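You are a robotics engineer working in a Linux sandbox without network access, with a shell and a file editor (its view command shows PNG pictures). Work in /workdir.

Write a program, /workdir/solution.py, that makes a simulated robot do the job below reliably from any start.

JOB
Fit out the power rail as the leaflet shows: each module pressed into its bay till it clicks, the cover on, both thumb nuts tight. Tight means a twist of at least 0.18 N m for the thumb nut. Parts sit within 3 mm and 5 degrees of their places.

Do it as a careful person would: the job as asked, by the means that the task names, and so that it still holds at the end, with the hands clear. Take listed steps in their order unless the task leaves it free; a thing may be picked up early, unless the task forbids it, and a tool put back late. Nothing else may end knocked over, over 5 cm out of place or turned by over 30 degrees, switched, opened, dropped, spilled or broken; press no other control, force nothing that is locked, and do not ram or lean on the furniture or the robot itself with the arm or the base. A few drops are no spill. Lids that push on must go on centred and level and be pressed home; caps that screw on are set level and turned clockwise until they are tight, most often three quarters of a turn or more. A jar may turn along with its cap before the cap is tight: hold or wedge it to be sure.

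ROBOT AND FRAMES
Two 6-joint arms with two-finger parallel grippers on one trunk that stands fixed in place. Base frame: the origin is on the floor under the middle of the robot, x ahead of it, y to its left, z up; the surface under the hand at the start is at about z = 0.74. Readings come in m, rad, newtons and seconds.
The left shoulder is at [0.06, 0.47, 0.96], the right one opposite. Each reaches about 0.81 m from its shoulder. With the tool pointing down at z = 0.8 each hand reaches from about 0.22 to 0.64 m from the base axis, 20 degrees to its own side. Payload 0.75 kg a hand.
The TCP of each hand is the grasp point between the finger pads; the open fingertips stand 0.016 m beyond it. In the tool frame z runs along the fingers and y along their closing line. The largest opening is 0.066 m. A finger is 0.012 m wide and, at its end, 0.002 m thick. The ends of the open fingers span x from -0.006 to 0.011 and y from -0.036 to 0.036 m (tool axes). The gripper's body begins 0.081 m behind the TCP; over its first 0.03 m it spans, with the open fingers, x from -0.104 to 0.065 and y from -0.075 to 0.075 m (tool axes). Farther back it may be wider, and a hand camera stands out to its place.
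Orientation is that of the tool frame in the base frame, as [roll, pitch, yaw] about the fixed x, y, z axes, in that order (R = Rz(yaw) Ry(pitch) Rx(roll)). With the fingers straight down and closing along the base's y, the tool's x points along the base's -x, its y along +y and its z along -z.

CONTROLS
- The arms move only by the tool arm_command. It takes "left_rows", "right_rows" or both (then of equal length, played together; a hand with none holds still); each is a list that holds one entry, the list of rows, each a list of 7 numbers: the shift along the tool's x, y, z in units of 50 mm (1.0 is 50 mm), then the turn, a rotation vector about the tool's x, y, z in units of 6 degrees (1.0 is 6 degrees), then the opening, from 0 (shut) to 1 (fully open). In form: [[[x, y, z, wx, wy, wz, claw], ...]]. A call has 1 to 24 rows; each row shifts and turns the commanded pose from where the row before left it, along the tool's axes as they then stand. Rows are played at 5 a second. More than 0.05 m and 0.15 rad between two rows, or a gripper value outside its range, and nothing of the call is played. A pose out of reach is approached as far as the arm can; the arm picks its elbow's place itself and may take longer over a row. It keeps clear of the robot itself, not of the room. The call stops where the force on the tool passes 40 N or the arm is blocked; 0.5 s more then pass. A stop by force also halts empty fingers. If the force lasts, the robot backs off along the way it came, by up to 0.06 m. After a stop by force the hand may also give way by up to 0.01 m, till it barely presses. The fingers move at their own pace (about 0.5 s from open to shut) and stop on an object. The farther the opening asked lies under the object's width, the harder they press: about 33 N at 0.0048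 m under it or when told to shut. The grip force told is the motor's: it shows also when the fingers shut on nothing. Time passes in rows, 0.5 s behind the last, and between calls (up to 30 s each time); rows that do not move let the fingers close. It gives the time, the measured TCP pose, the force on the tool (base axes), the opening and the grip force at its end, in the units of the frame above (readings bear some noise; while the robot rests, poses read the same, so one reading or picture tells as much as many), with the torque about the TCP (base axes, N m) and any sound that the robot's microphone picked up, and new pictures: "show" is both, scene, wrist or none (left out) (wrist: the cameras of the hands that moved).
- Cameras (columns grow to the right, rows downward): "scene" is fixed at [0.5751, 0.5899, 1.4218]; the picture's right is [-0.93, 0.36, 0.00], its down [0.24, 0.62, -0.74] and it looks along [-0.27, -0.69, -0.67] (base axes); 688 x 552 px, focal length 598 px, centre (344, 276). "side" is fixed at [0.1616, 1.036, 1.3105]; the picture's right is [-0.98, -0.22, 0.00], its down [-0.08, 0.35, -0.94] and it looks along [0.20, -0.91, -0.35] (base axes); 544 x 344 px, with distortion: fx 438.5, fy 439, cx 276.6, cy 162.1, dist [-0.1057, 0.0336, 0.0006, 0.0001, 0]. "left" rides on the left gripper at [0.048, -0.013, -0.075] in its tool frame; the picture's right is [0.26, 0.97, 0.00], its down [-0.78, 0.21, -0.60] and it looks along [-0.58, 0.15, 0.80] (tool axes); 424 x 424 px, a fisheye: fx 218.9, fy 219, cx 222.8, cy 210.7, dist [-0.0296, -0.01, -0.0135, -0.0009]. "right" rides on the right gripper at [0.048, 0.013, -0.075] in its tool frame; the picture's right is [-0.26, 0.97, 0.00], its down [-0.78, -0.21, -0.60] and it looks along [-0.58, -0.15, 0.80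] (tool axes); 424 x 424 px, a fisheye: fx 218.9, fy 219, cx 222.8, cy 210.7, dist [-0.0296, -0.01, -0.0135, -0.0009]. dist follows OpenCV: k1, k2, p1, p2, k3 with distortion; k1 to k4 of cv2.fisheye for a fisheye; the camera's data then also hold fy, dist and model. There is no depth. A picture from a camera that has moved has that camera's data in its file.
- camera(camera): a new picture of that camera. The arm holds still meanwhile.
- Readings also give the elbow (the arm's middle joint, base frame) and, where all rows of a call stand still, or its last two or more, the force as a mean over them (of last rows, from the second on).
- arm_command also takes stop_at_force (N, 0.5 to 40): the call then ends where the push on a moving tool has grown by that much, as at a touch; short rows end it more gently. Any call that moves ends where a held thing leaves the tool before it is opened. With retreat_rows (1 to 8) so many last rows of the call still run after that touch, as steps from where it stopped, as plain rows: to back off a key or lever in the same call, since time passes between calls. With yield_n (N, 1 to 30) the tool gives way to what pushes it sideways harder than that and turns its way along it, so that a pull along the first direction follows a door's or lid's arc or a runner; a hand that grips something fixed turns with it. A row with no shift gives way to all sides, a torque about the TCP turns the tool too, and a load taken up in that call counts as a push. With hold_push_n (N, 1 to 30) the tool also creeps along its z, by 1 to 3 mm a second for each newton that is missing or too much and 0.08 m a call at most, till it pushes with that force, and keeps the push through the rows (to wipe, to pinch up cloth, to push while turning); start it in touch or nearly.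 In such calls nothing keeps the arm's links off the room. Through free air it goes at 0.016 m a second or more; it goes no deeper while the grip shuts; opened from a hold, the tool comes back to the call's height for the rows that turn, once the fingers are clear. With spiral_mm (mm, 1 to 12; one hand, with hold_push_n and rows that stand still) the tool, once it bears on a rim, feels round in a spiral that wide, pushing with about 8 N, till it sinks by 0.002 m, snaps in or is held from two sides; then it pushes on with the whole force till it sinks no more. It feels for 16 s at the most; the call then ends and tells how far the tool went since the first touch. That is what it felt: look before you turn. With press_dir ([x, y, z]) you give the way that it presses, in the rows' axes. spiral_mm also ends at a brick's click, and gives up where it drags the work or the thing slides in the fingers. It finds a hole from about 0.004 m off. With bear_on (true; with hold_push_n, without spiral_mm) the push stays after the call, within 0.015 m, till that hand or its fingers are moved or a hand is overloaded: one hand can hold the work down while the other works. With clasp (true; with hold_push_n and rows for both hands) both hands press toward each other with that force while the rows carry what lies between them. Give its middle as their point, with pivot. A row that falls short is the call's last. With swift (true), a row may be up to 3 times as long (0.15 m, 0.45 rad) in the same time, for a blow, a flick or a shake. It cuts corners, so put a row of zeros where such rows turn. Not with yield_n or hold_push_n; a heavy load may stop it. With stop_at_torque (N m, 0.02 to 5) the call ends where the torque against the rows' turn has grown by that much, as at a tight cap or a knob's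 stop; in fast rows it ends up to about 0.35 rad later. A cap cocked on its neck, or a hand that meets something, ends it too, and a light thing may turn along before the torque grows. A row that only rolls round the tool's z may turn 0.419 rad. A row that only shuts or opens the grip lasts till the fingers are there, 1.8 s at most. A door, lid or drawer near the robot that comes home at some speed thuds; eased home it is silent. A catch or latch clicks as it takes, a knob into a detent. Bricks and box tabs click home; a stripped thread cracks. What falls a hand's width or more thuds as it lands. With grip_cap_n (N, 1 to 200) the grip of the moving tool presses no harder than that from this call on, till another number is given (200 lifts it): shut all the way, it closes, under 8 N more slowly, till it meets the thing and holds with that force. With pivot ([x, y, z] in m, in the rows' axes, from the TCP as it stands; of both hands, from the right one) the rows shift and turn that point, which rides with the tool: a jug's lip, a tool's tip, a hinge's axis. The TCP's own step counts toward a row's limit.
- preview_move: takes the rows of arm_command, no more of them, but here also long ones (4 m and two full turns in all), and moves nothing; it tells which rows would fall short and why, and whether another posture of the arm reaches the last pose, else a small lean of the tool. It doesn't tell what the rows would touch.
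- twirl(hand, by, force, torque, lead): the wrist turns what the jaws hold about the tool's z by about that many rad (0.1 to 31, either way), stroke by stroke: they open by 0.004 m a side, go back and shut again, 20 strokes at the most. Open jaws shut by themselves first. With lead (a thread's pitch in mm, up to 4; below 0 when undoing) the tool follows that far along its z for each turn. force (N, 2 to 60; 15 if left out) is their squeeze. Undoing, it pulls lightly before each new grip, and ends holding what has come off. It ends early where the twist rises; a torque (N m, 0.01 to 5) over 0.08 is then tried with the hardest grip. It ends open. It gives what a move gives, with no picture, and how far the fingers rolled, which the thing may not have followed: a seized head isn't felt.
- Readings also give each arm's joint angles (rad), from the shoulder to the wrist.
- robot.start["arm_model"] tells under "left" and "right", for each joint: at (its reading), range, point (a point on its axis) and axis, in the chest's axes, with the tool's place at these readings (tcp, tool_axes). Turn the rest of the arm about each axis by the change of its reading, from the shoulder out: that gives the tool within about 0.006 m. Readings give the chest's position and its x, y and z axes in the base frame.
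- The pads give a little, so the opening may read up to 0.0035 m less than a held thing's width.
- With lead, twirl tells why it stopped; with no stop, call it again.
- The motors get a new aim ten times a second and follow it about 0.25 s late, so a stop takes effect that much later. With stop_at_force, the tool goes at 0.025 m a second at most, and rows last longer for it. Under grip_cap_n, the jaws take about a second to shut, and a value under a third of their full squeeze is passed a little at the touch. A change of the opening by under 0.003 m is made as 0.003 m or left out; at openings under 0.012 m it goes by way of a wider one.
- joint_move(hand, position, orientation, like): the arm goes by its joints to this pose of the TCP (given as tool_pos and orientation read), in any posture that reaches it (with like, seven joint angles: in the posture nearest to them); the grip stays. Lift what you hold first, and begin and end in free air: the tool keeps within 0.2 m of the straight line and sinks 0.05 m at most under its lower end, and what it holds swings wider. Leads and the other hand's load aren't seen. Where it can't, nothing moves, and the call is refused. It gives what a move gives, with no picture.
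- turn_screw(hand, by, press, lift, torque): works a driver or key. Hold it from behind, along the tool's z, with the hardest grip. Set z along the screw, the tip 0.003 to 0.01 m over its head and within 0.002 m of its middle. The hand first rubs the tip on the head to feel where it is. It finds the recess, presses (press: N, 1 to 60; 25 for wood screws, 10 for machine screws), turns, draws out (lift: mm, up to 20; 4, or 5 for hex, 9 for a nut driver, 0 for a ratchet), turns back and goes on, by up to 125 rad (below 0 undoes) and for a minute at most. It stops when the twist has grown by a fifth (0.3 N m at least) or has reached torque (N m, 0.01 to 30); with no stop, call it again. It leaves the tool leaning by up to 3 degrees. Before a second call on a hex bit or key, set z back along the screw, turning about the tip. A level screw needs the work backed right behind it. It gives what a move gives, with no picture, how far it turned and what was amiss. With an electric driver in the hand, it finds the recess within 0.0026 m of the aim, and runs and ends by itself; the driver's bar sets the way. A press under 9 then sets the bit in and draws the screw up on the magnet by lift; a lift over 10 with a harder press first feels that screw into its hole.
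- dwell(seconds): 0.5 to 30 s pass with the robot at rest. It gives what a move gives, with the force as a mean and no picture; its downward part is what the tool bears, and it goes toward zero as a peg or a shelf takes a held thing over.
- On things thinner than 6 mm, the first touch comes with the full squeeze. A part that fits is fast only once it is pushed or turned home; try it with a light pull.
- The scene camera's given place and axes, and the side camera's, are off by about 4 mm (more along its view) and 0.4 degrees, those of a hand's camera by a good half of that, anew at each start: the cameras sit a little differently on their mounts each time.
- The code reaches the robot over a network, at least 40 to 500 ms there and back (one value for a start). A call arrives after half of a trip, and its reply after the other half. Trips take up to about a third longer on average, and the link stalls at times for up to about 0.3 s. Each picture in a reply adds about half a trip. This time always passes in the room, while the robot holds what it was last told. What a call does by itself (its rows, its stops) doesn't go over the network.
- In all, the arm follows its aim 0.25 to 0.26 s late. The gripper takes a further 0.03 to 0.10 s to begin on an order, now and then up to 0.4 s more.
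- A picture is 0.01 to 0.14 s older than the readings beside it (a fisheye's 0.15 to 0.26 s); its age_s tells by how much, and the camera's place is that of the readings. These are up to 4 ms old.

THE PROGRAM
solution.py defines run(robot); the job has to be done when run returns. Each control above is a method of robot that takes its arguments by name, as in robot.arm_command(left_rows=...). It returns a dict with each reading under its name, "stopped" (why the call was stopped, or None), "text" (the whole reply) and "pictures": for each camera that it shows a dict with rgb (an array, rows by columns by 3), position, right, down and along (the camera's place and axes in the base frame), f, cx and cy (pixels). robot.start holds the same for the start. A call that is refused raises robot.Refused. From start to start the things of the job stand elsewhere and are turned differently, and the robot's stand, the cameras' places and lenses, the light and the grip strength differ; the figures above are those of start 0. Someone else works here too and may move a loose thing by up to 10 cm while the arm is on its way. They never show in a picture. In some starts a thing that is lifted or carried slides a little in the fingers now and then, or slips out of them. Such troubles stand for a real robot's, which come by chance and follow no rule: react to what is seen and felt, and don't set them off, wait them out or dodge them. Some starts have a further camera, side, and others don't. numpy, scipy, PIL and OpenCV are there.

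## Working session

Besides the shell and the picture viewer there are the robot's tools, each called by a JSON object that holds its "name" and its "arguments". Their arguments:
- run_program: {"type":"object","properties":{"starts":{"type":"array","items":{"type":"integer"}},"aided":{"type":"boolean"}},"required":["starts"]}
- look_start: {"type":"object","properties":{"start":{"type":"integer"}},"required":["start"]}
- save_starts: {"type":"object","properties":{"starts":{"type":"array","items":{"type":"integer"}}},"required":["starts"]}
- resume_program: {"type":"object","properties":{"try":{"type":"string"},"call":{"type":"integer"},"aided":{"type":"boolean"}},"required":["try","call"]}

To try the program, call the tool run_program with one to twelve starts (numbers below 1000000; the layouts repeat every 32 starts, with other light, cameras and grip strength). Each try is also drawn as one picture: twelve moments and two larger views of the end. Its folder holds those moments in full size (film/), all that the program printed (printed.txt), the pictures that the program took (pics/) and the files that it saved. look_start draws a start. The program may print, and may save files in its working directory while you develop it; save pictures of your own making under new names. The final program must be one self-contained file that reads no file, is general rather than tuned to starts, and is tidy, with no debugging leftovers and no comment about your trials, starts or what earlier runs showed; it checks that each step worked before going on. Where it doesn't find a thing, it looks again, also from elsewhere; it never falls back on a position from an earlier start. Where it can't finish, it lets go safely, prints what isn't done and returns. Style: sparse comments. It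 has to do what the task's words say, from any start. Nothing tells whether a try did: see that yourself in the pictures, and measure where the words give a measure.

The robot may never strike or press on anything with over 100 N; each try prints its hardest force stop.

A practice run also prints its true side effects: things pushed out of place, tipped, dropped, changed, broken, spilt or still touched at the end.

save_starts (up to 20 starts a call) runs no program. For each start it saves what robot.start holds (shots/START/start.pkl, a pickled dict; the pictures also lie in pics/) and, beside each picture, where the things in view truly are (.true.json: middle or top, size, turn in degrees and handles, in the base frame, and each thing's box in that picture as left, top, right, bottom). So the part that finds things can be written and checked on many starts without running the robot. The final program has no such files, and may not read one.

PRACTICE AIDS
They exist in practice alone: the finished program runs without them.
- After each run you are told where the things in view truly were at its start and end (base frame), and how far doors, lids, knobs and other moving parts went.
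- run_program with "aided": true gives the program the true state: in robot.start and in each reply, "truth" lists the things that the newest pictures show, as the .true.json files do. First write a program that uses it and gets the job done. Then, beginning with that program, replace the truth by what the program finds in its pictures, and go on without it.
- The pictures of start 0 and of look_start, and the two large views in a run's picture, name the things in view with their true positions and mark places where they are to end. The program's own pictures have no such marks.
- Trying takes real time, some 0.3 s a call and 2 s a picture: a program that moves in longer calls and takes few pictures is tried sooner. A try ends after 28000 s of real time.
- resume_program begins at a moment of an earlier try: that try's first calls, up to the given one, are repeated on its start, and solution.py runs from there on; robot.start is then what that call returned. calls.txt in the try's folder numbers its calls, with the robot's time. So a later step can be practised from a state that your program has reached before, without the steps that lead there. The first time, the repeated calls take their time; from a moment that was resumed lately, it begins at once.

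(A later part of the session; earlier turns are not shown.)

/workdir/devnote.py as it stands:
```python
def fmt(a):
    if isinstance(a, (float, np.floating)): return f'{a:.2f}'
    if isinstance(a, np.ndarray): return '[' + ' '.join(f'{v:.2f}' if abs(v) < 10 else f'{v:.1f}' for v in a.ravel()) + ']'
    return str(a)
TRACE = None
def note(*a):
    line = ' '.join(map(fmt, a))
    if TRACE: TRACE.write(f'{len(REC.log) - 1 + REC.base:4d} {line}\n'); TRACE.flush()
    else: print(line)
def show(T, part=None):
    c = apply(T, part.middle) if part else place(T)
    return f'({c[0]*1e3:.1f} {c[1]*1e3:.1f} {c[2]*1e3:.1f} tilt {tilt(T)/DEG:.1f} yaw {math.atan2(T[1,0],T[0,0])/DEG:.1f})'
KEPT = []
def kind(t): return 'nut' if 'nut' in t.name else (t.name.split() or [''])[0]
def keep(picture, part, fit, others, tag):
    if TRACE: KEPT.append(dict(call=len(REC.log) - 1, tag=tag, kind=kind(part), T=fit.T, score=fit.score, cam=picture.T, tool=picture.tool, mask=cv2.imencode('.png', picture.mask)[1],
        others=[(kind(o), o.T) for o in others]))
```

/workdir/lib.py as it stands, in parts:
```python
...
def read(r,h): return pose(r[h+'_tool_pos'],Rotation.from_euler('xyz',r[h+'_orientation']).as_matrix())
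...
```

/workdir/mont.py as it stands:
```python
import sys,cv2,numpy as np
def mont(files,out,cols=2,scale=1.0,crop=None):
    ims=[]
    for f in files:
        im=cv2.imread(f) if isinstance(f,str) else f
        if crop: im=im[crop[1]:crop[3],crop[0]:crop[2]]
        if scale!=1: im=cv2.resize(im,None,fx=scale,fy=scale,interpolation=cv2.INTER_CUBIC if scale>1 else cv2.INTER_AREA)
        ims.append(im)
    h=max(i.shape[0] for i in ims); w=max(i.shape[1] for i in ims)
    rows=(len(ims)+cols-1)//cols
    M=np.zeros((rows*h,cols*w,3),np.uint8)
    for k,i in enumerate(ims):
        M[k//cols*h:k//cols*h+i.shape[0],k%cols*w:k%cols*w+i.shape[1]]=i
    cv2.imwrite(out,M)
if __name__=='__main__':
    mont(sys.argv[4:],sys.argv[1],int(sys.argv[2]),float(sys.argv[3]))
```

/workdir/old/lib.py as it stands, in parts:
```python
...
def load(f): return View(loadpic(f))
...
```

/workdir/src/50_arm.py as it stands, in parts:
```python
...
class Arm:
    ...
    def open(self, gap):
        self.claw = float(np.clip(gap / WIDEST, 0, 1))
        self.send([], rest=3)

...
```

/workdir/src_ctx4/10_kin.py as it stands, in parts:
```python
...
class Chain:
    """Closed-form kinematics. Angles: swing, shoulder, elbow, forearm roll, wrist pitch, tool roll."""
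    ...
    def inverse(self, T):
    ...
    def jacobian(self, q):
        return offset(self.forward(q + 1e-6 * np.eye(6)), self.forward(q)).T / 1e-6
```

```bash
cd /workdir; cat dev.py
```

```text
# ---- development harness
import pickle, time, traceback, os, sys
np.set_printoptions(precision=2, suppress=True, linewidth=200)
U = np.array([1e3] * 3 + [1 / DEG] * 3)
exec(open('/workdir/devnote.py').read())
class Recorder:
    def __init__(s, robot):
        s.robot, s.start, s.Refused, s.log, s.t = robot, robot.start, robot.Refused, [], time.time()
        s.log.append(('start', {}, s.slim(robot.start))); s.inside = s.base = 0
    def slim(s, r):
        r = dict(r)
        r['pictures'] = {k: {**p, 'rgb': cv2.imencode('.png', np.asarray(p['rgb']))[1]} for k, p in r.get('pictures', {}).items() if k in ('left', 'right')}
        return r
    def __getattr__(s, name):
        if name.startswith('__'): raise AttributeError(name)
        def call(**kw):
            t = time.time(); r = getattr(s.robot, name)(**kw); s.inside += time.time() - t
            s.log.append((name, kw, s.slim(r)))
            if name == 'camera' and r.get('truth'):
                note('  TRUE', *[f"{t['name'][-6:]} {t.get('centre')} {t.get('yaw'), t.get('tilt')}" for t in r['truth'] if t['name'] in ('thumb nut', 'power rail')])
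            if r.get('stopped'): note('  STOP', r['stopped'][:200])
            for l in r.get('text', '').split('\n'):
                if not l.startswith(('left', 'right', 'clock', 'chest')) and l.strip() and name != 'camera' and l not in str(r.get('stopped')): note('  TEXT', l[:200])
            return r
        return call
def checkpoint(b, label):
    d = dict(closed=b.rail.shape is CLOSED, call=len(REC.log) - 1 + REC.base, start={k: v for k, v in REC.start.items() if k != 'pictures'}, pics=REC.log[0][2]['pictures'], board=b.board,
             things=[{k: v for k, v in vars(t).items() if k != 'shape'} for t in (b.rail, b.cover, b.leaflet, *b.parts)],
             arms=[{**{k: v for k, v in vars(a).items() if k not in ('robot', 'chain', 'load', 'reply')}, 'reply': {k: v for k, v in a.reply.items() if k != 'pictures'},
                    'load': a.load and [b.cover, *b.parts].index(a.load) + 1} for a in b.arms])
    pickle.dump(d, open(f'ck_{label}.pkl', 'wb')); note('CHECKPOINT', label)
def restore(cls, robot, file):
    d = pickle.load(open('/workdir/runs/' + file, 'rb'))
    robot.start = {**d['start'], 'pictures': {k: {**p, 'rgb': cv2.imdecode(p['rgb'], 1)} for k, p in d['pics'].items()}}; robot.base = d['call']
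    robot.log[0] = ('start', {}, robot.slim(robot.start))
    b = cls(robot); b.board = d['board']
    things = [Thing('', CLOSED if d.get('closed') else RAIL, None), Cover(), Thing('', LEAFLET, None)] + [Nut() if 'nut' in t['name'] else Module(t['name'].split()[0]) for t in d['things'][3:]]
    for t, v in zip(things, d['things']): vars(t).update(v)
    b.rail, b.cover, b.leaflet, *b.parts = things
    for a, v in zip(b.arms, d['arms']): vars(a).update(v); a.load = v['load'] and [b.cover, *b.parts][v['load'] - 1]
    return b
_run = run
def run(robot):
    global REC, TRACE
    REC = Recorder(robot); TRACE = open('trace.txt', 'w')
    try: _run(REC)
    except Exception: print(traceback.format_exc()[-900:]); note(traceback.format_exc())
    print('calls', len(REC.log) - 1, 'pictures', sum(e[0] == 'camera' for e in REC.log), 'real', round(time.time() - REC.t), 'in calls', round(REC.inside), 'cpu', round(time.process_time()), 'clock', [e[2]['clock'] for e in REC.log if 'clock' in e[2]][-1])
    pickle.dump(REC.log, open('log.pkl', 'wb')); pickle.dump(KEPT, open('kept.pkl', 'wb'))
```

```bash
cd /workdir && ls exp/ && cat exp/n5.py && cat > t.py <<'E'
from lib import *
log=pickle.load(open('runs/022_start4/log.pkl','rb'))
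prev=None
for i,(n,kw,r) in enumerate(log):
    if 'stop_at_torque' in kw:
        side='left' if 'left_rows' in kw else 'right'
        p=log[i-1][2]
        if side+'_torque' in p:
            print(i+237,side,kw['stop_at_torque'],len(kw[side+'_rows'][0]),'before',np.array(p[side+'_torque']),np.array(p[side+'_contact_force']),'after',np.array(r[side+'_torque']),np.array(r[side+'_contact_force']),r[side+'_grip_force'],'STOP' if r['stopped'] else '', round(r['clock']-p['clock'],1))
E
python3 t.py | awk 'NR<45 || NR%6==0' | cut -c1-190
```

```text
c1.py
c2.py
e1.py
e2.py
m1.py
m2.py
m3.py
m4.py
n1.py
n2.py
n3.py
n4.py
n5.py
n6.py
r1.py
r2.py
s1.py
whole.py
def run(robot):
    b = restore(Fitter, robot, '019_start4/ck_t11.pkl')
    arm = b.arms[0]; nut = b.parts[4]
    seat = pose(np.array([STUDS[0], 0, 0]) * MM)
    tools, price = nut.grasps()
    tool = tools[np.argmin(np.abs(180 - tilt(tools) / DEG - 22.5) + (tools[:, 0, 2] < 0))]
    at = lambda angle, z: b.rail.T @ shifted(seat, Z * z * MM) @ pose(axes=spin(Z, angle)) @ tool
    centre = apply(inv(tool), nut.middle)
    def state():
        T = inv(b.rail.T @ seat) @ arm.T @ inv(tool)
        return apply(T, nut.middle) * 1e3 - [0, 0, 10], math.atan2(T[1, 0], T[0, 0]) / DEG, np.array(arm.reply['left_torque']) @ arm.reading()[:3, 2], arm.gap * 1e3
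    def back(height):
        now = state()[1] * DEG
        arm.open(38 * MM)
        arm.follow([*at(np.linspace(now, 110 * DEG, 10), height + 6), at(110 * DEG, height + 3), at(110 * DEG, height)])
    angles = np.arange(106, 20, -4) * DEG
    for limit in (0.03, 0.06, 0.1, 0.14):
        back(54)
        done = arm.bear(at(angles, 54), 0 * Z, centre, stop_at_torque=limit)
        note('air', limit, done, *state())
    for height in (54, 52):
      for limit in (0.14, 0.18, 0.22, 0.26, 0.3):
        back(height)
        arm.shoot()
        arm.open(0)
        note('   shut', *state())
        done = arm.bear(at(angles, state()[0][2]), 0 * Z, centre, stop_at_torque=limit)
        note('nut', limit, done, *state())
    back(56); arm.shoot()
266 right 0.15 8 before [-0.31 -0.19 -0.18] [-11.3  -2.7   1.8] after [ 0.29 -0.23  0.15] [ 0.4 -1.3  5.8] 33.0  2.3
275 right 0.15 16 before [-0.11  0.06  0.14] [3.1 0.7 3.9] after [ 0.42 -0.01  0.15] [-7.3 -8.6  0.6] 32.4  5.4
281 right 0.15 16 before [-0.17  0.04  0.14] [3.9 1.6 6.2] after [ 0.29 -0.12  0.16] [-10.8  -9.6   2. ] 33.2  4.3
288 right 0.15 16 before [ 0.1  -0.19 -0.13] [-11.2  -5.5   2.3] after [ 0.29 -0.01  0.09] [-8.  -9.   0.7] 32.9  3.9
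294 right 0.15 16 before [-0.19 -0.08  0.01] [ 2.1 -0.7  7.8] after [ 0.34 -0.13  0.1 ] [-11.7 -12.4   2.1] 33.0  3.9
302 right 0.15 16 before [-0.07  0.02  0.03] [ 8.6  3.5 -0.6] after [ 0.28 -0.11  0.11] [-14.3 -12.    1. ] 33.1  5.4
308 right 0.15 16 before [-0.04  0.28  0.16] [13.4  4.9  0.7] after [0.2  0.01 0.08] [-11.9 -11.5   1.9] 33.1  5.8
315 right 0.15 16 before [-0.12 -0.12  0.03] [-3.3 -2.9  5.5] after [ 0.35 -0.07  0.1 ] [ -9.9 -10.1   2. ] 32.9  3.8
321 right 0.15 16 before [ 0.12 -0.13 -0.19] [-11.4  -5.    0.4] after [ 0.38 -0.11  0.11] [-11.6 -11.7   1.2] 33.6  4.3
328 right 0.15 16 before [-0.01 -0.19 -0.06] [-5.1 -3.   3.2] after [0.19 0.1  0.14] [-12.5 -11.5   2.2] 33.1  4.6
334 right 0.15 16 before [-0.17 -0.18 -0.06] [-6.5 -2.5  5.1] after [ 0.37 -0.14  0.11] [-14.  -13.3   2.6] 32.9  4.7
342 right 0.15 16 before [ 0.18 -0.06 -0.08] [3.2 0.6 0.5] after [ 0.27 -0.09  0.06] [-15.3 -13.3   2.3] 33.1  4.7
350 right 0.15 16 before [0.13 0.15 0.03] [ 9.6  5.  -0.5] after [-0.35  0.17 -0.07] [-1.9 -0.7  6.8] 33.0 STOP 2.9
358 right 0.15 17 before [0.01 0.2  0.05] [-4.5 -2.4  1.3] after [0.17 0.03 0.13] [ -9.6 -10.2   0.4] 33.1  6.3
364 right 0.15 16 before [-0.1   0.07  0.09] [-3.3 -2.6  6.3] after [ 0.18 -0.14  0.18] [-8.1 -8.6 -0.4] 32.8  5.8
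370 right 0.15 16 before [-0.11  0.21  0.09] [-5.1 -5.3  7.5] after [ 0.22 -0.19  0.16] [-10.4  -9.8   0.9] 33.1  4.6
377 right 0.15 16 before [ 0.03 -0.07  0.02] [-5.7 -3.7  3.5] after [0.2  0.13 0.12] [-11.8 -10.3   2.1] 33.4  5.4
385 right 0.15 16 before [ 0.08 -0.12 -0.09] [-7.9 -6.   3.4] after [ 0.25 -0.01  0.15] [-10.7 -11.1   0.1] 33.2  4.3
393 right 0.15 16 before [0.04 0.12 0.08] [-8.3 -5.3  3. ] after [0.18 0.   0.17] [-6. -8.  0.] 32.3  4.2
399 right 0.15 16 before [ 0.02 -0.12 -0.07] [-5.2 -2.4  1.4] after [ 0.31 -0.01  0.15] [-12.  -12.7   0.5] 33.3  4.7
406 right 0.15 16 before [0.15 0.11 0.12] [13.4  6.6  0.4] after [0.06 0.   0.13] [-11.1 -10.   -0.7] 32.9  4.7
412 right 0.15 16 before [-0.08  0.24  0.14] [3.7 1.2 2.3] after [ 0.01 -0.07  0.33] [ -8.4 -10.   -0.6] 32.9  4.7
418 right 0.15 16 before [-0.01  0.12  0.14] [-7.8 -4.2  4.6] after [0.21 0.06 0.5 ] [-9.1 -9.7 -0.2] 32.8  3.9
425 right 0.15 16 before [ 0.14 -0.08 -0.1 ] [ 1.2  1.9 -0.3] after [ 0.07 -0.04  0.34] [ -8.2 -10.3   0.3] 32.8  3.9
431 right 0.15 16 before [-0.07  0.1   0.11] [13.6  6.5 -0.3] after [ 0.15 -0.08  0.53] [-8.4 -9.9 -0.4] 32.8  4.2
438 right 0.15 16 before [0.02 0.33 0.14] [ 2.9  1.4 -2.4] after [ 0.19 -0.13  0.6 ] [-10.1 -12.    0.9] 33.0  4.4
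444 right 0.15 16 before [ 0.14 -0.28 -0.21] [-10.7  -4.    2.9] after [ 0.01 -0.07  0.35] [ -8.6 -11.5  -0.4] 32.8  3.9
451 right 0.15 16 before [0.12 0.27 0.3 ] [12.6  6.4  0.3] after [ 0.12 -0.08  0.3 ] [ -7.6 -10.   -0.6] 33.1  4.3
457 right 0.15 16 before [0.03 0.25 0.25] [5.5 1.2 6.4] after [ 0.13 -0.09  0.31] [-7.4 -9.9 -1.3] 32.6  3.9
463 right 0.15 16 before [-0.16  0.05  0.05] [ 1.7 -0.4  5.1] after [ 0.09 -0.12  0.27] [-8.6 -9.5 -0.8] 33.2  4.7
470 right 0.15 16 before [0.17 0.07 0.07] [6.9 5.3 0. ] after [ 0.06 -0.12  0.26] [-8.  -9.  -0.2] 33.2  4.3
476 right 0.15 16 before [-0.15  0.18  0.16] [ 2.7 -0.1  3.4] after [ 0.08 -0.11  0.27] [ -9.8 -10.8  -0.8] 32.5  3.9
482 right 0.15 16 before [-0.07  0.06  0.14] [5.6 1.  7.2] after [ 0.14 -0.09  0.24] [ -9.7 -10.6  -1.2] 33.1  4.3
490 right 0.15 16 before [ 0.11 -0.17 -0.14] [-2.7  0.6 -2.2] after [ 0.26 -0.06  0.23] [-8.  -9.2  0. ] 33.1  3.8
496 right 0.15 16 before [-0.17  0.2   0.27] [ 4.4 -0.5  7.3] after [ 0.12 -0.13  0.24] [ -8.9 -11.7  -1.5] 32.8  3.9
502 right 0.15 16 before [-0.06  0.15  0.19] [ 1.5 -0.5  3.2] after [ 0.05 -0.11  0.27] [ -9.1 -11.4  -0.8] 32.8  3.9
508 right 0.15 16 before [-0.14  0.08  0.07] [ 2.2 -0.5  5.1] after [ 0.03 -0.09  0.27] [ -8.9 -13.    0.4] 31.8  3.9
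514 right 0.15 16 before [-0.19  0.2   0.4 ] [ 1.6 -1.   7.4] after [ 0.05 -0.1   0.32] [-10.3 -11.5  -0.1] 32.7  3.9
520 right 0.15 16 before [-0.09  0.13  0.12] [-1.6 -0.5  3.2] after [ 0.02 -0.12  0.29] [ -9.1 -11.9   0.1] 33.2  3.9
526 right 0.15 16 before [0.17 0.25 0.23] [1.3 0.7 3. ] after [ 0.06 -0.11  0.24] [ -9.2 -12.2  -0.3] 32.7  4.3
532 right 0.15 16 before [-0.14 -0.17  0.01] [-4.3 -2.8  5.4] after [ 0.05 -0.08  0.32] [ -7.3 -11.1  -1.8] 32.8  4.3
538 right 0.15 16 before [-0.18  0.01  0.09] [ 0.7 -0.8  4.7] after [ 0.   -0.1   0.28] [ -9.7 -11.9   0.3] 32.8  4.2
544 right 0.15 16 before [-0.11 -0.07  0.04] [ 0.5 -1.1  3. ] after [ 0.08 -0.11  0.31] [-10.  -12.2   0.2] 32.6  4.3
550 right 0.15 16 before [-0.14  0.11  0.18] [2.8 0.6 5.5] after [ 0.03 -0.06  0.31] [ -8.8 -12.8   0.5] 33.0  4.3
588 right 0.15 19 before [-0.02  0.29  0.29] [10.5  4.7 -0.2] after [ 0.06 -0.04  0.35] [ -9.1 -11.9   0.8] 33.5  5.3
627 right 0.15 19 before [0.04 0.2  0.26] [10.1  5.8 -0.5] after [ 0.   -0.01  0.31] [ -8.4 -10.2   0.8] 33.5  4.9
678 right 0.15 19 before [0.1  0.09 0.15] [-3.3 -1.7 -1. ] after [ 0.09 -0.06  0.51] [-8.  -9.2 -0.6] 33.0  5.3
720 right 0.22 10 before [-0.23  0.13  0.29] [3.7 0.2 9.1] after [0.05 0.18 0.23] [12.4  7.7  5.3] 32.6  2.7
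760 right 0.22 10 before [0.05 0.22 0.13] [ 3.   2.2 -1.6] after [0.04 0.27 0.2 ] [7.3 2.8 6.9] 33.2  2.7
798 right 0.22 10 before [-0.1   0.06  0.13] [ 0.2 -1.6  7.1] after [0.04 0.18 0.25] [9.7 5.7 4.4] 33.0  2.7
835 right 0.22 10 before [-0.18 -0.1  -0.11] [-4.7 -3.3  4.5] after [0.01 0.14 0.27] [11.3  5.8  7. ] 32.2  2.7
873 right 0.22 10 before [ 0.15 -0.29 -0.25] [-12.5  -6.6   1.8] after [-0.07  0.17  0.22] [6.2 3.9 5.7] 32.6  2.7
910 right 0.22 10 before [-0.18  0.03  0.05] [-0.4 -0.7  6.3] after [0.03 0.23 0.24] [7.9 3.2 7. ] 32.6  2.7
962 right 0.28 9 before [-0.13  0.24  0.15] [14.   6.6  0.3] after [0.07 0.13 0.35] [9.7 4.1 6.1] 33.0  3.2
1038 left 0.15 18 before [-0.07 -0.13 -0.1 ] [-7.9  6.8  2.1] after [ 0.02 -0.27  0.13] [-13.3   4.3  -1.1] 32.5  4.7
1080 left 0.15 17 before [ 0.   -0.06 -0.02] [-7.6  5.9  3.1] after [ 0.11 -0.43  0.11] [-9.2  2.3  0.5] 33.3  4.1
1124 left 0.15 16 before [ 0.02 -0.15 -0.11] [-0.6 -0.4 -0.4] after [-0.02 -0.37  0.13] [-8.3  1.9 -0.2] 32.8  4.2
1161 left 0.15 16 before [ 0.1   0.09 -0.06] [-9.3  8.6  3.2] after [ 0.05 -0.32  0.14] [-7.8  1.5  0.1] 33.2  5.1
1201 left 0.15 16 before [0.33 0.12 0.13] [ 8.4 -8.  -0.7] after [ 0.11 -0.25  0.56] [-10.2   2.7  -0.3] 32.8  4.3
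1240 left 0.15 16 before [-0.08  0.16 -0.01] [ 1.3 -2.5  2.3] after [ 0.06 -0.23  0.47] [-11.4   2.6   0.5] 33.1  3.9
1285 left 0.15 16 before [-0.18 -0.03 -0.1 ] [-7.   8.1  1.5] after [ 0.05 -0.15  0.36] [-9.9  3.8  0.3] 32.8  4.0
1334 left 0.22 9 before [-0.05 -0.19 -0.13] [ 4.8 -0.8 -0.4] after [ 0.37 -0.01  0.32] [ 6.2 -5.4  6.8] 33.0  2.5
1370 left 0.22 9 before [-0.04  0.05  0.08] [-2.7  1.9  6.8] after [0.2  0.   0.33] [ 7.7 -7.4  5.5] 32.3  2.5
1408 left 0.28 10 before [ 0.03 -0.15  0.08] [-8.9  7.4  6.5] after [0.24 0.02 0.29] [ 5.3 -4.4  6.3] 32.9  2.6
```

```bash
cd /workdir && cat > t.py <<'E'
from lib import *
import sys
for run,base in (('022_start4',237),):
    log=pickle.load(open(f'runs/{run}/log.pkl','rb'))
    ch={s:Chain(log[0][2],s) for s in ('left','right')}
    for i,(n,kw,r) in enumerate(log):
        if 'stop_at_torque' in kw:
            side='left' if 'left_rows' in kw else 'right'
            T=read(r,side); q=ch[side].inverse(T); J=ch[side].jacobian(q)
            w=np.concatenate([r[side+'_contact_force'],r[side+'_torque']])
            print(i+base,side[0],len(kw[side+'_rows'][0]),'S' if r['stopped'] else ' ','tz %.2f'%w[5],'joint',J.T@w)
E
python3 t.py | awk 'NR<42 || (NR>100 && NR%2==0)' | cut -c1-120; grep -n "nut\|air" runs/020_start4/trace.txt runs/021_start4/trace.txt | cut -c1-150 | head -40
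```

```text
266 r 8   tz 0.15 joint [-0.68 -3.98 -2.46  0.25  0.95 -0.04]
275 r 16   tz 0.15 joint [-1.77  0.77  2.03  0.31  1.8   0.13]
281 r 16   tz 0.16 joint [-1.02  0.28  2.28  0.3   2.29  0.06]
288 r 16   tz 0.09 joint [-1.78  0.89  2.35  0.29  2.04  0.1 ]
294 r 16   tz 0.10 joint [-2.23  0.54  2.81  0.21  2.86  0.14]
302 r 16   tz 0.11 joint [-1.03  1.48  3.65  0.65  3.12  0.09]
308 r 16   tz 0.08 joint [-1.65  0.81  3.03  0.36  2.9   0.05]
315 r 16   tz 0.10 joint [-1.63  0.26  2.28  0.29  2.32  0.14]
321 r 16   tz 0.11 joint [-1.86  1.07  3.06  0.42  2.74  0.15]
328 r 16   tz 0.14 joint [-1.4   0.78  3.09  0.44  2.97 -0.02]
334 r 16   tz 0.11 joint [-1.81  0.54  3.18  0.39  3.21  0.15]
342 r 16   tz 0.06 joint [-1.38  1.    3.63  0.55  3.47  0.12]
350 r 16 S tz -0.07 joint [ 0.25 -3.74 -1.68 -0.2  -0.1  -0.09]
358 r 17   tz 0.13 joint [-1.72  1.51  3.08  0.41  2.48 -0.01]
364 r 16   tz 0.18 joint [-1.39  1.58  2.68  0.31  1.98 -0.01]
370 r 16   tz 0.16 joint [-1.2   1.04  2.77  0.35  2.33  0.04]
377 r 16   tz 0.12 joint [-0.99  0.7   2.9   0.56  2.7  -0.  ]
385 r 16   tz 0.15 joint [-1.8   1.79  3.35  0.49  2.68  0.03]
393 r 16   tz 0.17 joint [-1.85  1.2   2.21  0.17  1.73 -0.03]
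399 r 16   tz 0.15 joint [-2.16  1.82  3.69  0.54  3.03  0.07]
406 r 16   tz 0.13 joint [-1.07  2.43  3.7   0.61  2.69 -0.07]
412 r 16   tz 0.33 joint [-1.89  2.07  3.19  0.14  2.31 -0.24]
418 r 16   tz 0.50 joint [-1.27  1.84  3.12  0.4   2.13 -0.28]
425 r 16   tz 0.34 joint [-2.07  1.52  2.95  0.09  2.29 -0.22]
431 r 16   tz 0.53 joint [-1.57  1.86  3.05  0.2   2.07 -0.31]
438 r 16   tz 0.60 joint [-1.97  1.32  3.15  0.08  2.48 -0.33]
444 r 16   tz 0.35 joint [-2.51  2.14  3.47  0.07  2.58 -0.25]
451 r 16   tz 0.30 joint [-2.15  1.94  3.01  0.17  2.18 -0.15]
457 r 16   tz 0.31 joint [-2.14  2.34  3.21  0.25  2.13 -0.15]
463 r 16   tz 0.27 joint [-1.5   2.11  3.18  0.33  2.21 -0.13]
470 r 16   tz 0.26 joint [-1.47  1.65  2.82  0.2   2.09 -0.14]
476 r 16   tz 0.27 joint [-1.73  2.37  3.64  0.39  2.56 -0.14]
482 r 16   tz 0.24 joint [-1.68  2.54  3.68  0.5   2.51 -0.09]
490 r 16   tz 0.23 joint [-1.56  1.39  2.66  0.37  2.03 -0.02]
496 r 16   tz 0.24 joint [-2.52  2.75  3.82  0.33  2.63 -0.09]
502 r 16   tz 0.27 joint [-2.26  2.37  3.62  0.24  2.63 -0.16]
508 r 16   tz 0.27 joint [-3.16  1.8   3.51 -0.01  2.89 -0.17]
514 r 16   tz 0.32 joint [-1.79  2.08  3.65  0.33  2.72 -0.2 ]
520 r 16   tz 0.29 joint [-2.44  1.88  3.45  0.11  2.71 -0.18]
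526 r 16   tz 0.24 joint [-2.59  2.15  3.6   0.18  2.79 -0.13]
532 r 16   tz 0.32 joint [-2.63  2.81  3.65  0.2   2.39 -0.2 ]
962 r 9   tz 0.35 joint [-1.08 -5.07 -5.53  0.17 -2.07 -0.18]
975 r 10   tz 0.33 joint [-0.74 -4.82 -5.07  0.16 -1.83 -0.18]
1019 l 5   tz 0.08 joint [-0.21 -7.89 -4.57  0.11 -0.83 -0.05]
1038 l 18   tz 0.13 joint [-1.9   2.2   3.38  0.5   2.43  0.07]
1053 l 17 S tz -0.03 joint [ 0.49 -3.49 -1.65 -0.13 -0.19 -0.08]
1066 l 17   tz 0.10 joint [-1.67  0.39  2.21  0.27  1.98  0.1 ]
1080 l 17   tz 0.11 joint [-1.65  0.53  1.81  0.33  1.43  0.19]
1094 l 17   tz 0.10 joint [-1.57  0.55  1.76  0.26  1.4   0.13]
1109 l 16   tz 0.15 joint [-1.31  0.54  1.63  0.13  1.24  0.1 ]
1124 l 16   tz 0.13 joint [-1.55  0.85  1.86  0.24  1.29  0.13]
1136 l 16   tz 0.15 joint [-1.6   0.57  1.62  0.24  1.18  0.07]
1149 l 16   tz 0.15 joint [-1.61  0.82  1.43  0.18  0.85  0.16]
1161 l 16   tz 0.14 joint [-1.59  0.68  1.73  0.22  1.21  0.1 ]
1173 l 16   tz 0.17 joint [-0.6   0.51  2.02  0.44  1.41  0.02]
1187 l 17   tz 0.65 joint [-1.54  1.93  3.02  0.11  1.56 -0.41]
1201 l 16   tz 0.56 joint [-1.29  1.38  2.72  0.29  1.48 -0.27]
1214 l 16   tz 0.52 joint [-1.53  1.78  2.85  0.19  1.49 -0.3 ]
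1226 l 17   tz 0.49 joint [-1.32  1.58  2.99  0.29  1.67 -0.27]
1240 l 16   tz 0.47 joint [-1.83  1.06  2.76  0.18  1.77 -0.22]
1255 l 16   tz 0.48 joint [-0.78  1.53  3.09  0.36  1.67 -0.29]
1270 l 16   tz 0.46 joint [-1.94  0.8   2.16  0.    1.37 -0.23]
1285 l 16   tz 0.36 joint [-0.8   1.12  2.7   0.38  1.59 -0.18]
1298 l 16   tz 0.29 joint [-0.7   1.15  2.7   0.52  1.55 -0.09]
1310 l 16   tz 0.34 joint [-0.65  0.99  2.56  0.37  1.47 -0.17]
1334 l 9   tz 0.32 joint [-0.5  -5.07 -4.93  0.37 -1.63 -0.05]
1346 l 9   tz 0.35 joint [-0.89 -4.25 -4.43  0.19 -1.57 -0.14]
1358 l 9   tz 0.16 joint [-0.56 -3.75 -5.25  0.28 -2.19 -0.08]
1370 l 9   tz 0.33 joint [-1.04 -4.69 -5.32  0.23 -2.02 -0.15]
1383 l 9 S tz -0.28 joint [ 0.25  2.78  2.87 -0.43  0.92  0.16]
1396 l 9   tz 0.30 joint [-0.56 -4.08 -4.85  0.32 -1.78 -0.1 ]
1408 l 10   tz 0.29 joint [-0.28 -4.61 -4.38  0.31 -1.34 -0.09]
runs/020_start4/trace.txt:50: 563   TRUE mb nut [0.606, 0.14, 0.812] (76.0, 0) mb nut [0.506, -0.317, 0.753] (6.0, 90) r rail [0.603, 0.016, 0.781] (-
runs/021_start4/trace.txt:2: 445 air 0.03 False [-2.95 2.61 52.3] 96.69 -0.01 37.90
runs/021_start4/trace.txt:3: 448 air 0.06 True [2.46 2.28 62.9] 21.83 -0.02 37.90
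runs/021_start4/trace.txt:4: 451 air 0.10 True [1.80 2.89 62.0] 21.82 -0.02 37.90
runs/021_start4/trace.txt:5: 454 air 0.14 True [3.07 2.02 62.2] 21.46 -0.00 37.90
runs/021_start4/trace.txt:6: 457   TRUE mb nut [0.605, 0.14, 0.812] (107.0, 0) mb nut [0.506, -0.317, 0.753] (6.0, 90) r rail [0.603, 0.016, 0.781] (-
runs/021_start4/trace.txt:9: 459 nut 0.14 False [-0.09 -1.71 52.2] 108.46 0.22 25.00
runs/021_start4/trace.txt:10: 462   TRUE mb nut [0.604, 0.139, 0.812] (108.0, 0) mb nut [0.506, -0.317, 0.753] (6.0, 90) r rail [0.603, 0.015, 0.781] 
runs/021_start4/trace.txt:13: 464 nut 0.18 False [-0.76 0.67 54.6] 108.20 0.27 25.00
runs/021_start4/trace.txt:14: 467   TRUE mb nut [0.604, 0.139, 0.812] (108.0, 0) mb nut [0.506, -0.317, 0.753] (6.0, 90) r rail [0.602, 0.015, 0.781] 
runs/021_start4/trace.txt:17: 469 nut 0.22 False [-1.14 1.23 50.0] 91.78 0.17 24.20
runs/021_start4/trace.txt:18: 472   TRUE mb nut [0.602, 0.14, 0.812] (106.0, 0) mb nut [0.506, -0.317, 0.753] (6.0, 90) r rail [0.601, 0.016, 0.781] (
runs/021_start4/trace.txt:21: 474 nut 0.26 False [-0.59 2.60 52.5] 86.66 0.10 24.20
runs/021_start4/trace.txt:22: 477   TRUE mb nut [0.602, 0.14, 0.812] (106.0, 0) mb nut [0.506, -0.317, 0.753] (6.0, 90) r rail [0.602, 0.016, 0.781] (
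runs/021_start4/trace.txt:25: 479 nut 0.30 False [-0.70 -0.01 52.7] 89.56 0.14 24.50
runs/021_start4/trace.txt:26: 482   TRUE mb nut [0.601, 0.14, 0.812] (106.0, 0) mb nut [0.506, -0.317, 0.753] (6.0, 90) r rail [0.601, 0.016, 0.781] (
runs/021_start4/trace.txt:29: 484 nut 0.14 False [-1.82 0.76 53.8] 108.63 0.10 25.00
runs/021_start4/trace.txt:30: 487   TRUE mb nut [0.601, 0.139, 0.812] (106.0, 0) mb nut [0.506, -0.317, 0.753] (6.0, 90) r rail [0.601, 0.015, 0.781] 
runs/021_start4/trace.txt:33: 489 nut 0.18 False [0.09 1.09 50.2] 92.27 0.16 24.20
runs/021_start4/trace.txt:34: 492   TRUE mb nut [0.599, 0.139, 0.812] (105.0, 0) mb nut [0.506, -0.317, 0.753] (6.0, 90) r rail [0.6, 0.015, 0.781] (-
runs/021_start4/trace.txt:37: 494 nut 0.22 False [-0.52 5.50 51.6] 94.34 -0.00 23.30
runs/021_start4/trace.txt:38: 497   TRUE mb nut [0.599, 0.139, 0.812] (106.0, 0) mb nut [0.506, -0.317, 0.753] (6.0, 90) r rail [0.6, 0.015, 0.781] (-
runs/021_start4/trace.txt:41: 499 nut 0.26 False [0.81 0.60 50.3] 88.03 0.15 24.20
runs/021_start4/trace.txt:42: 502   TRUE mb nut [0.598, 0.139, 0.812] (104.0, 0) mb nut [0.506, -0.317, 0.753] (6.0, 90) r rail [0.6, 0.015, 0.781] (-
runs/021_start4/trace.txt:45: 504 nut 0.30 False [-0.88 4.80 53.5] 98.42 -0.09 21.60
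runs/021_start4/trace.txt:46: 507   TRUE mb nut [0.596, 0.138, 0.812] (104.0, 0) mb nut [0.506, -0.317, 0.753] (6.0, 90) r rail [0.599, 0.014, 0.781] 
```

```bash
cd /workdir && awk '$1>=996 && $1<=1062' runs/022_start4/trace.txt | cut -c1-150; grep -n -B6 -A4 "TROUBLE the rail" runs/022_start4/trace.txt | cut -c1-150; cat kv.py; python3 kv.py 022_start4 760 781 2
```

```text
 996 grip 0.77 0.79 52 [0.96 0.22 -1.08 0.07 -0.26 0.02] [-0.61 0.09 -0.13 -0.02 -2.40 -0.01] gap 24.50
 996 next 0.47 3.07
 996 first arc -130.00 20.00 lean 15.42
 998 grip 0.77 0.80 51 [0.45 -0.04 -0.71 -0.05 0.04 -0.01] [-0.77 0.05 0.21 0.01 -2.31 0.00] gap 24.50
 998 rail 0.83 150 [-0.05 0.70 1.83 -0.11 -0.00 -0.26]
1001    start [-0.19 -0.19 -1.05 0.08 0.12 -0.17] [11.5 -7.50 -1.00]
1002    feel [1.26 -1.74 -3.02 -0.23 -0.49 -0.38] [1.59 -0.94 4.28]
1003 grip 0.74 0.78 51 [0.16 -0.07 -0.38 -0.01 -0.02 -0.00] [-0.87 0.07 0.18 0.01 -2.75 0.00] gap 24.50
1003 rail 0.80 134 [0.10 0.01 -0.23 -0.08 -0.00 -0.02]
1003    on stud [1.46 1.65 -2.38] 0.59
1005 grip 0.73 0.77 51 [-0.01 -0.00 -0.04 0.01 0.03 0.00] [-0.87 0.06 0.23 0.01 -2.66 0.00] gap 24.50
1005 rail 0.82 135 [0.19 0.27 0.52 -0.11 0.01 -0.03]
1008    start [0.45 0.56 3.47 -0.22 0.11 0.74] [-3.00 2.60 -2.40]
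1009    feel [2.51 -0.81 -2.88 -0.25 -0.51 0.20] [1.63 -1.07 7.86]
1010 grip 0.73 0.77 51 [0.15 -0.05 -0.20 -0.02 -0.04 -0.00] [-1.27 0.14 0.32 0.01 -3.89 0.00] gap 24.50
1010 rail 0.82 132 [0.12 -0.06 -0.33 -0.10 0.01 0.02]
1010    on stud [0.21 2.77 -2.23] 0.60
1012 grip 0.72 0.76 51 [-0.06 0.07 0.13 0.02 0.00 0.01] [-0.90 0.07 0.20 0.01 -2.77 0.00] gap 24.50
1012 rail 0.83 139 [-0.13 0.04 -0.09 -0.02 -0.02 -0.02]
1015    start [0.50 -0.85 1.13 -0.49 -0.33 0.39] [13.3 -8.80 -1.80]
1016    feel [-1.37 -0.64 -5.30 -0.01 0.33 0.28] [-11.9 7.87 0.15]
1017 grip 0.73 0.76 52 [-0.19 -0.12 -0.07 -0.01 0.02 -0.00] [-0.90 0.08 0.29 -0.01 -2.65 -0.00] gap 24.50
1017 rail 0.80 137 [-0.41 0.21 0.15 -0.11 0.01 0.05]
1017    on stud [1.01 -1.01 -5.29] 0.30
1021 arc left -235.00 110.00 lean 37.50
1025 rail 0.77 138 [0.57 -1.13 -1.47 -0.07 0.31 0.27]
1025 nut 0.71 84 [-0.99 0.21 5.05] 1.03
1028    at [-0.98 -0.03 -3.98 0.05 0.28 0.60]
1030   STOP stopped in row 3 (left hand): the torque grew by the amount asked; the commanded pose is now the measured one
1030    stroke 0.15 True 0.64 [-2.03 -0.12 -3.50] 25.00
1033 rail 0.78 121 [-0.13 0.37 -0.17 -0.09 0.16 0.21]
1033 nut 0.68 85 [-0.61 0.06 5.39] 1.34
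1036    at [0.10 0.92 1.23 0.60 -0.18 -0.41]
1038    stroke 0.15 False 110.38 [-1.95 -2.77 0.89] 24.70
1041 rail 0.77 126 [-0.41 0.42 0.06 -0.00 0.23 0.33]
1041 nut 0.73 88 [-0.64 -0.38 5.29] 1.16
1043    at [0.64 0.39 -1.61 -0.21 -0.06 -0.18]
1045    stroke 0.15 False 110.02 [-1.65 -2.51 -1.55] 24.70
1048 rail 0.71 140 [-0.47 0.10 0.17 0.03 0.27 0.42]
1048 nut 0.74 90 [-0.65 -0.18 4.87] 1.48
1051    at [0.90 -0.54 2.10 -0.26 -0.10 0.01]
1053   STOP stopped in row 12 (left hand): the torque grew by the amount asked; the commanded pose is now the measured one
1053    stroke 0.15 True 64.65 [-1.63 -1.18 1.97] 24.20
1056 rail 0.74 135 [-1.15 0.31 -0.09 -0.01 0.26 0.63]
1056 nut 0.72 89 [-0.81 -0.19 4.66] 1.21
1058    at [-0.31 0.26 1.35 0.13 -0.35 0.24]
1060   STOP stopped in row 13 (left hand): the torque grew by the amount asked; the commanded pose is now the measured one
1060    stroke 0.15 True 65.71 [0.38 -1.80 0.84] 24.50
261- 654 rail 0.87 258 [-0.34 -0.29 0.39 -0.13 -0.02 -0.35]
262- 654 nut 0.74 83 [0.17 -0.06 0.04] 0.48
263- 656    at [1.30 -0.43 -1.52 -0.04 -0.27 -0.11]
264- 658   STOP stopped in row 18 (right hand): the held thing left the tool; the commanded pose is now the measured one
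265- 658    stroke 0.15 False 117.43 [-2.24 3.24 -0.25] 0.00
266- 661 rail 0.44 254 [4.09 -0.53 -0.02 0.03 -0.02 0.97]
267: 661 TROUBLE the rail is not where it was
268- 667 rail from afar 0.86 451 [9.04 -3.11 0.69 -0.47 -0.08 3.47]
269- 670 sight thumb nut 0.75 83 contrast 1.01 (567.0 -109.6 812.3 tilt 0.9 yaw -98.2) moved [0.28 1.53 -1.28]
270- 670    rib now 0.00 (567.0 -109.6 812.3 tilt 0.0 yaw -98.2)
271- 670 arc right -165.00 125.00 lean 37.50
"""kv.py run [first last] : draws kept fits"""
from lib import *
def kept(run):
    log=pickle.load(open(f'runs/{run}/log.pkl','rb')); out=[]
    for k in pickle.load(open(f'runs/{run}/kept.pkl','rb')):
        i=k['call']
        while log[i][0]!='camera': i-=1
        shot=list(log[i][2]['pictures'].values())[0]; p=Picture({**shot,'rgb':cv2.imdecode(shot['rgb'],1)})
        p.T,p.tool,p.mask=k['cam'],k['tool'],cv2.imdecode(k['mask'],0); k['pic']=p; k['i']=i; out.append(k)
    return out
SH={**MODULES,'nut':NUT,'rail':RAIL,'cover':COVER,'leaflet':LEAFLET,'closed':CLOSED}
if __name__=='__main__':
    run=sys.argv[1]; lo,hi=(int(sys.argv[2]),int(sys.argv[3])) if len(sys.argv)>3 else (0,9999)
    by={}
    for k in kept(run):
        if lo<=k['i']<=hi: by.setdefault(k['i'],[]).append(k)
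    ims=[]; sc=float(sys.argv[4]) if len(sys.argv)>4 else 1
    for i,ks in by.items():
        im=draw(ks[0]['pic'],[(SH[k['kind']],k['T']) for k in ks],sc,others=[O(SH[n],T) for n,T in ks[-1]['others'] if n in SH and n not in [k['kind'] for k in ks]],mask=False)[:int(330*sc)]
        cv2.putText(im,f"{i} "+' '.join(f"{k['tag']} {k['score']:.2f}" for k in ks),(2,im.shape[0]-6),0,.5,(255,255,255),1); ims.append(im)
    mont(ims,'v/a.png',min(len(ims),int(4/sc)))
```

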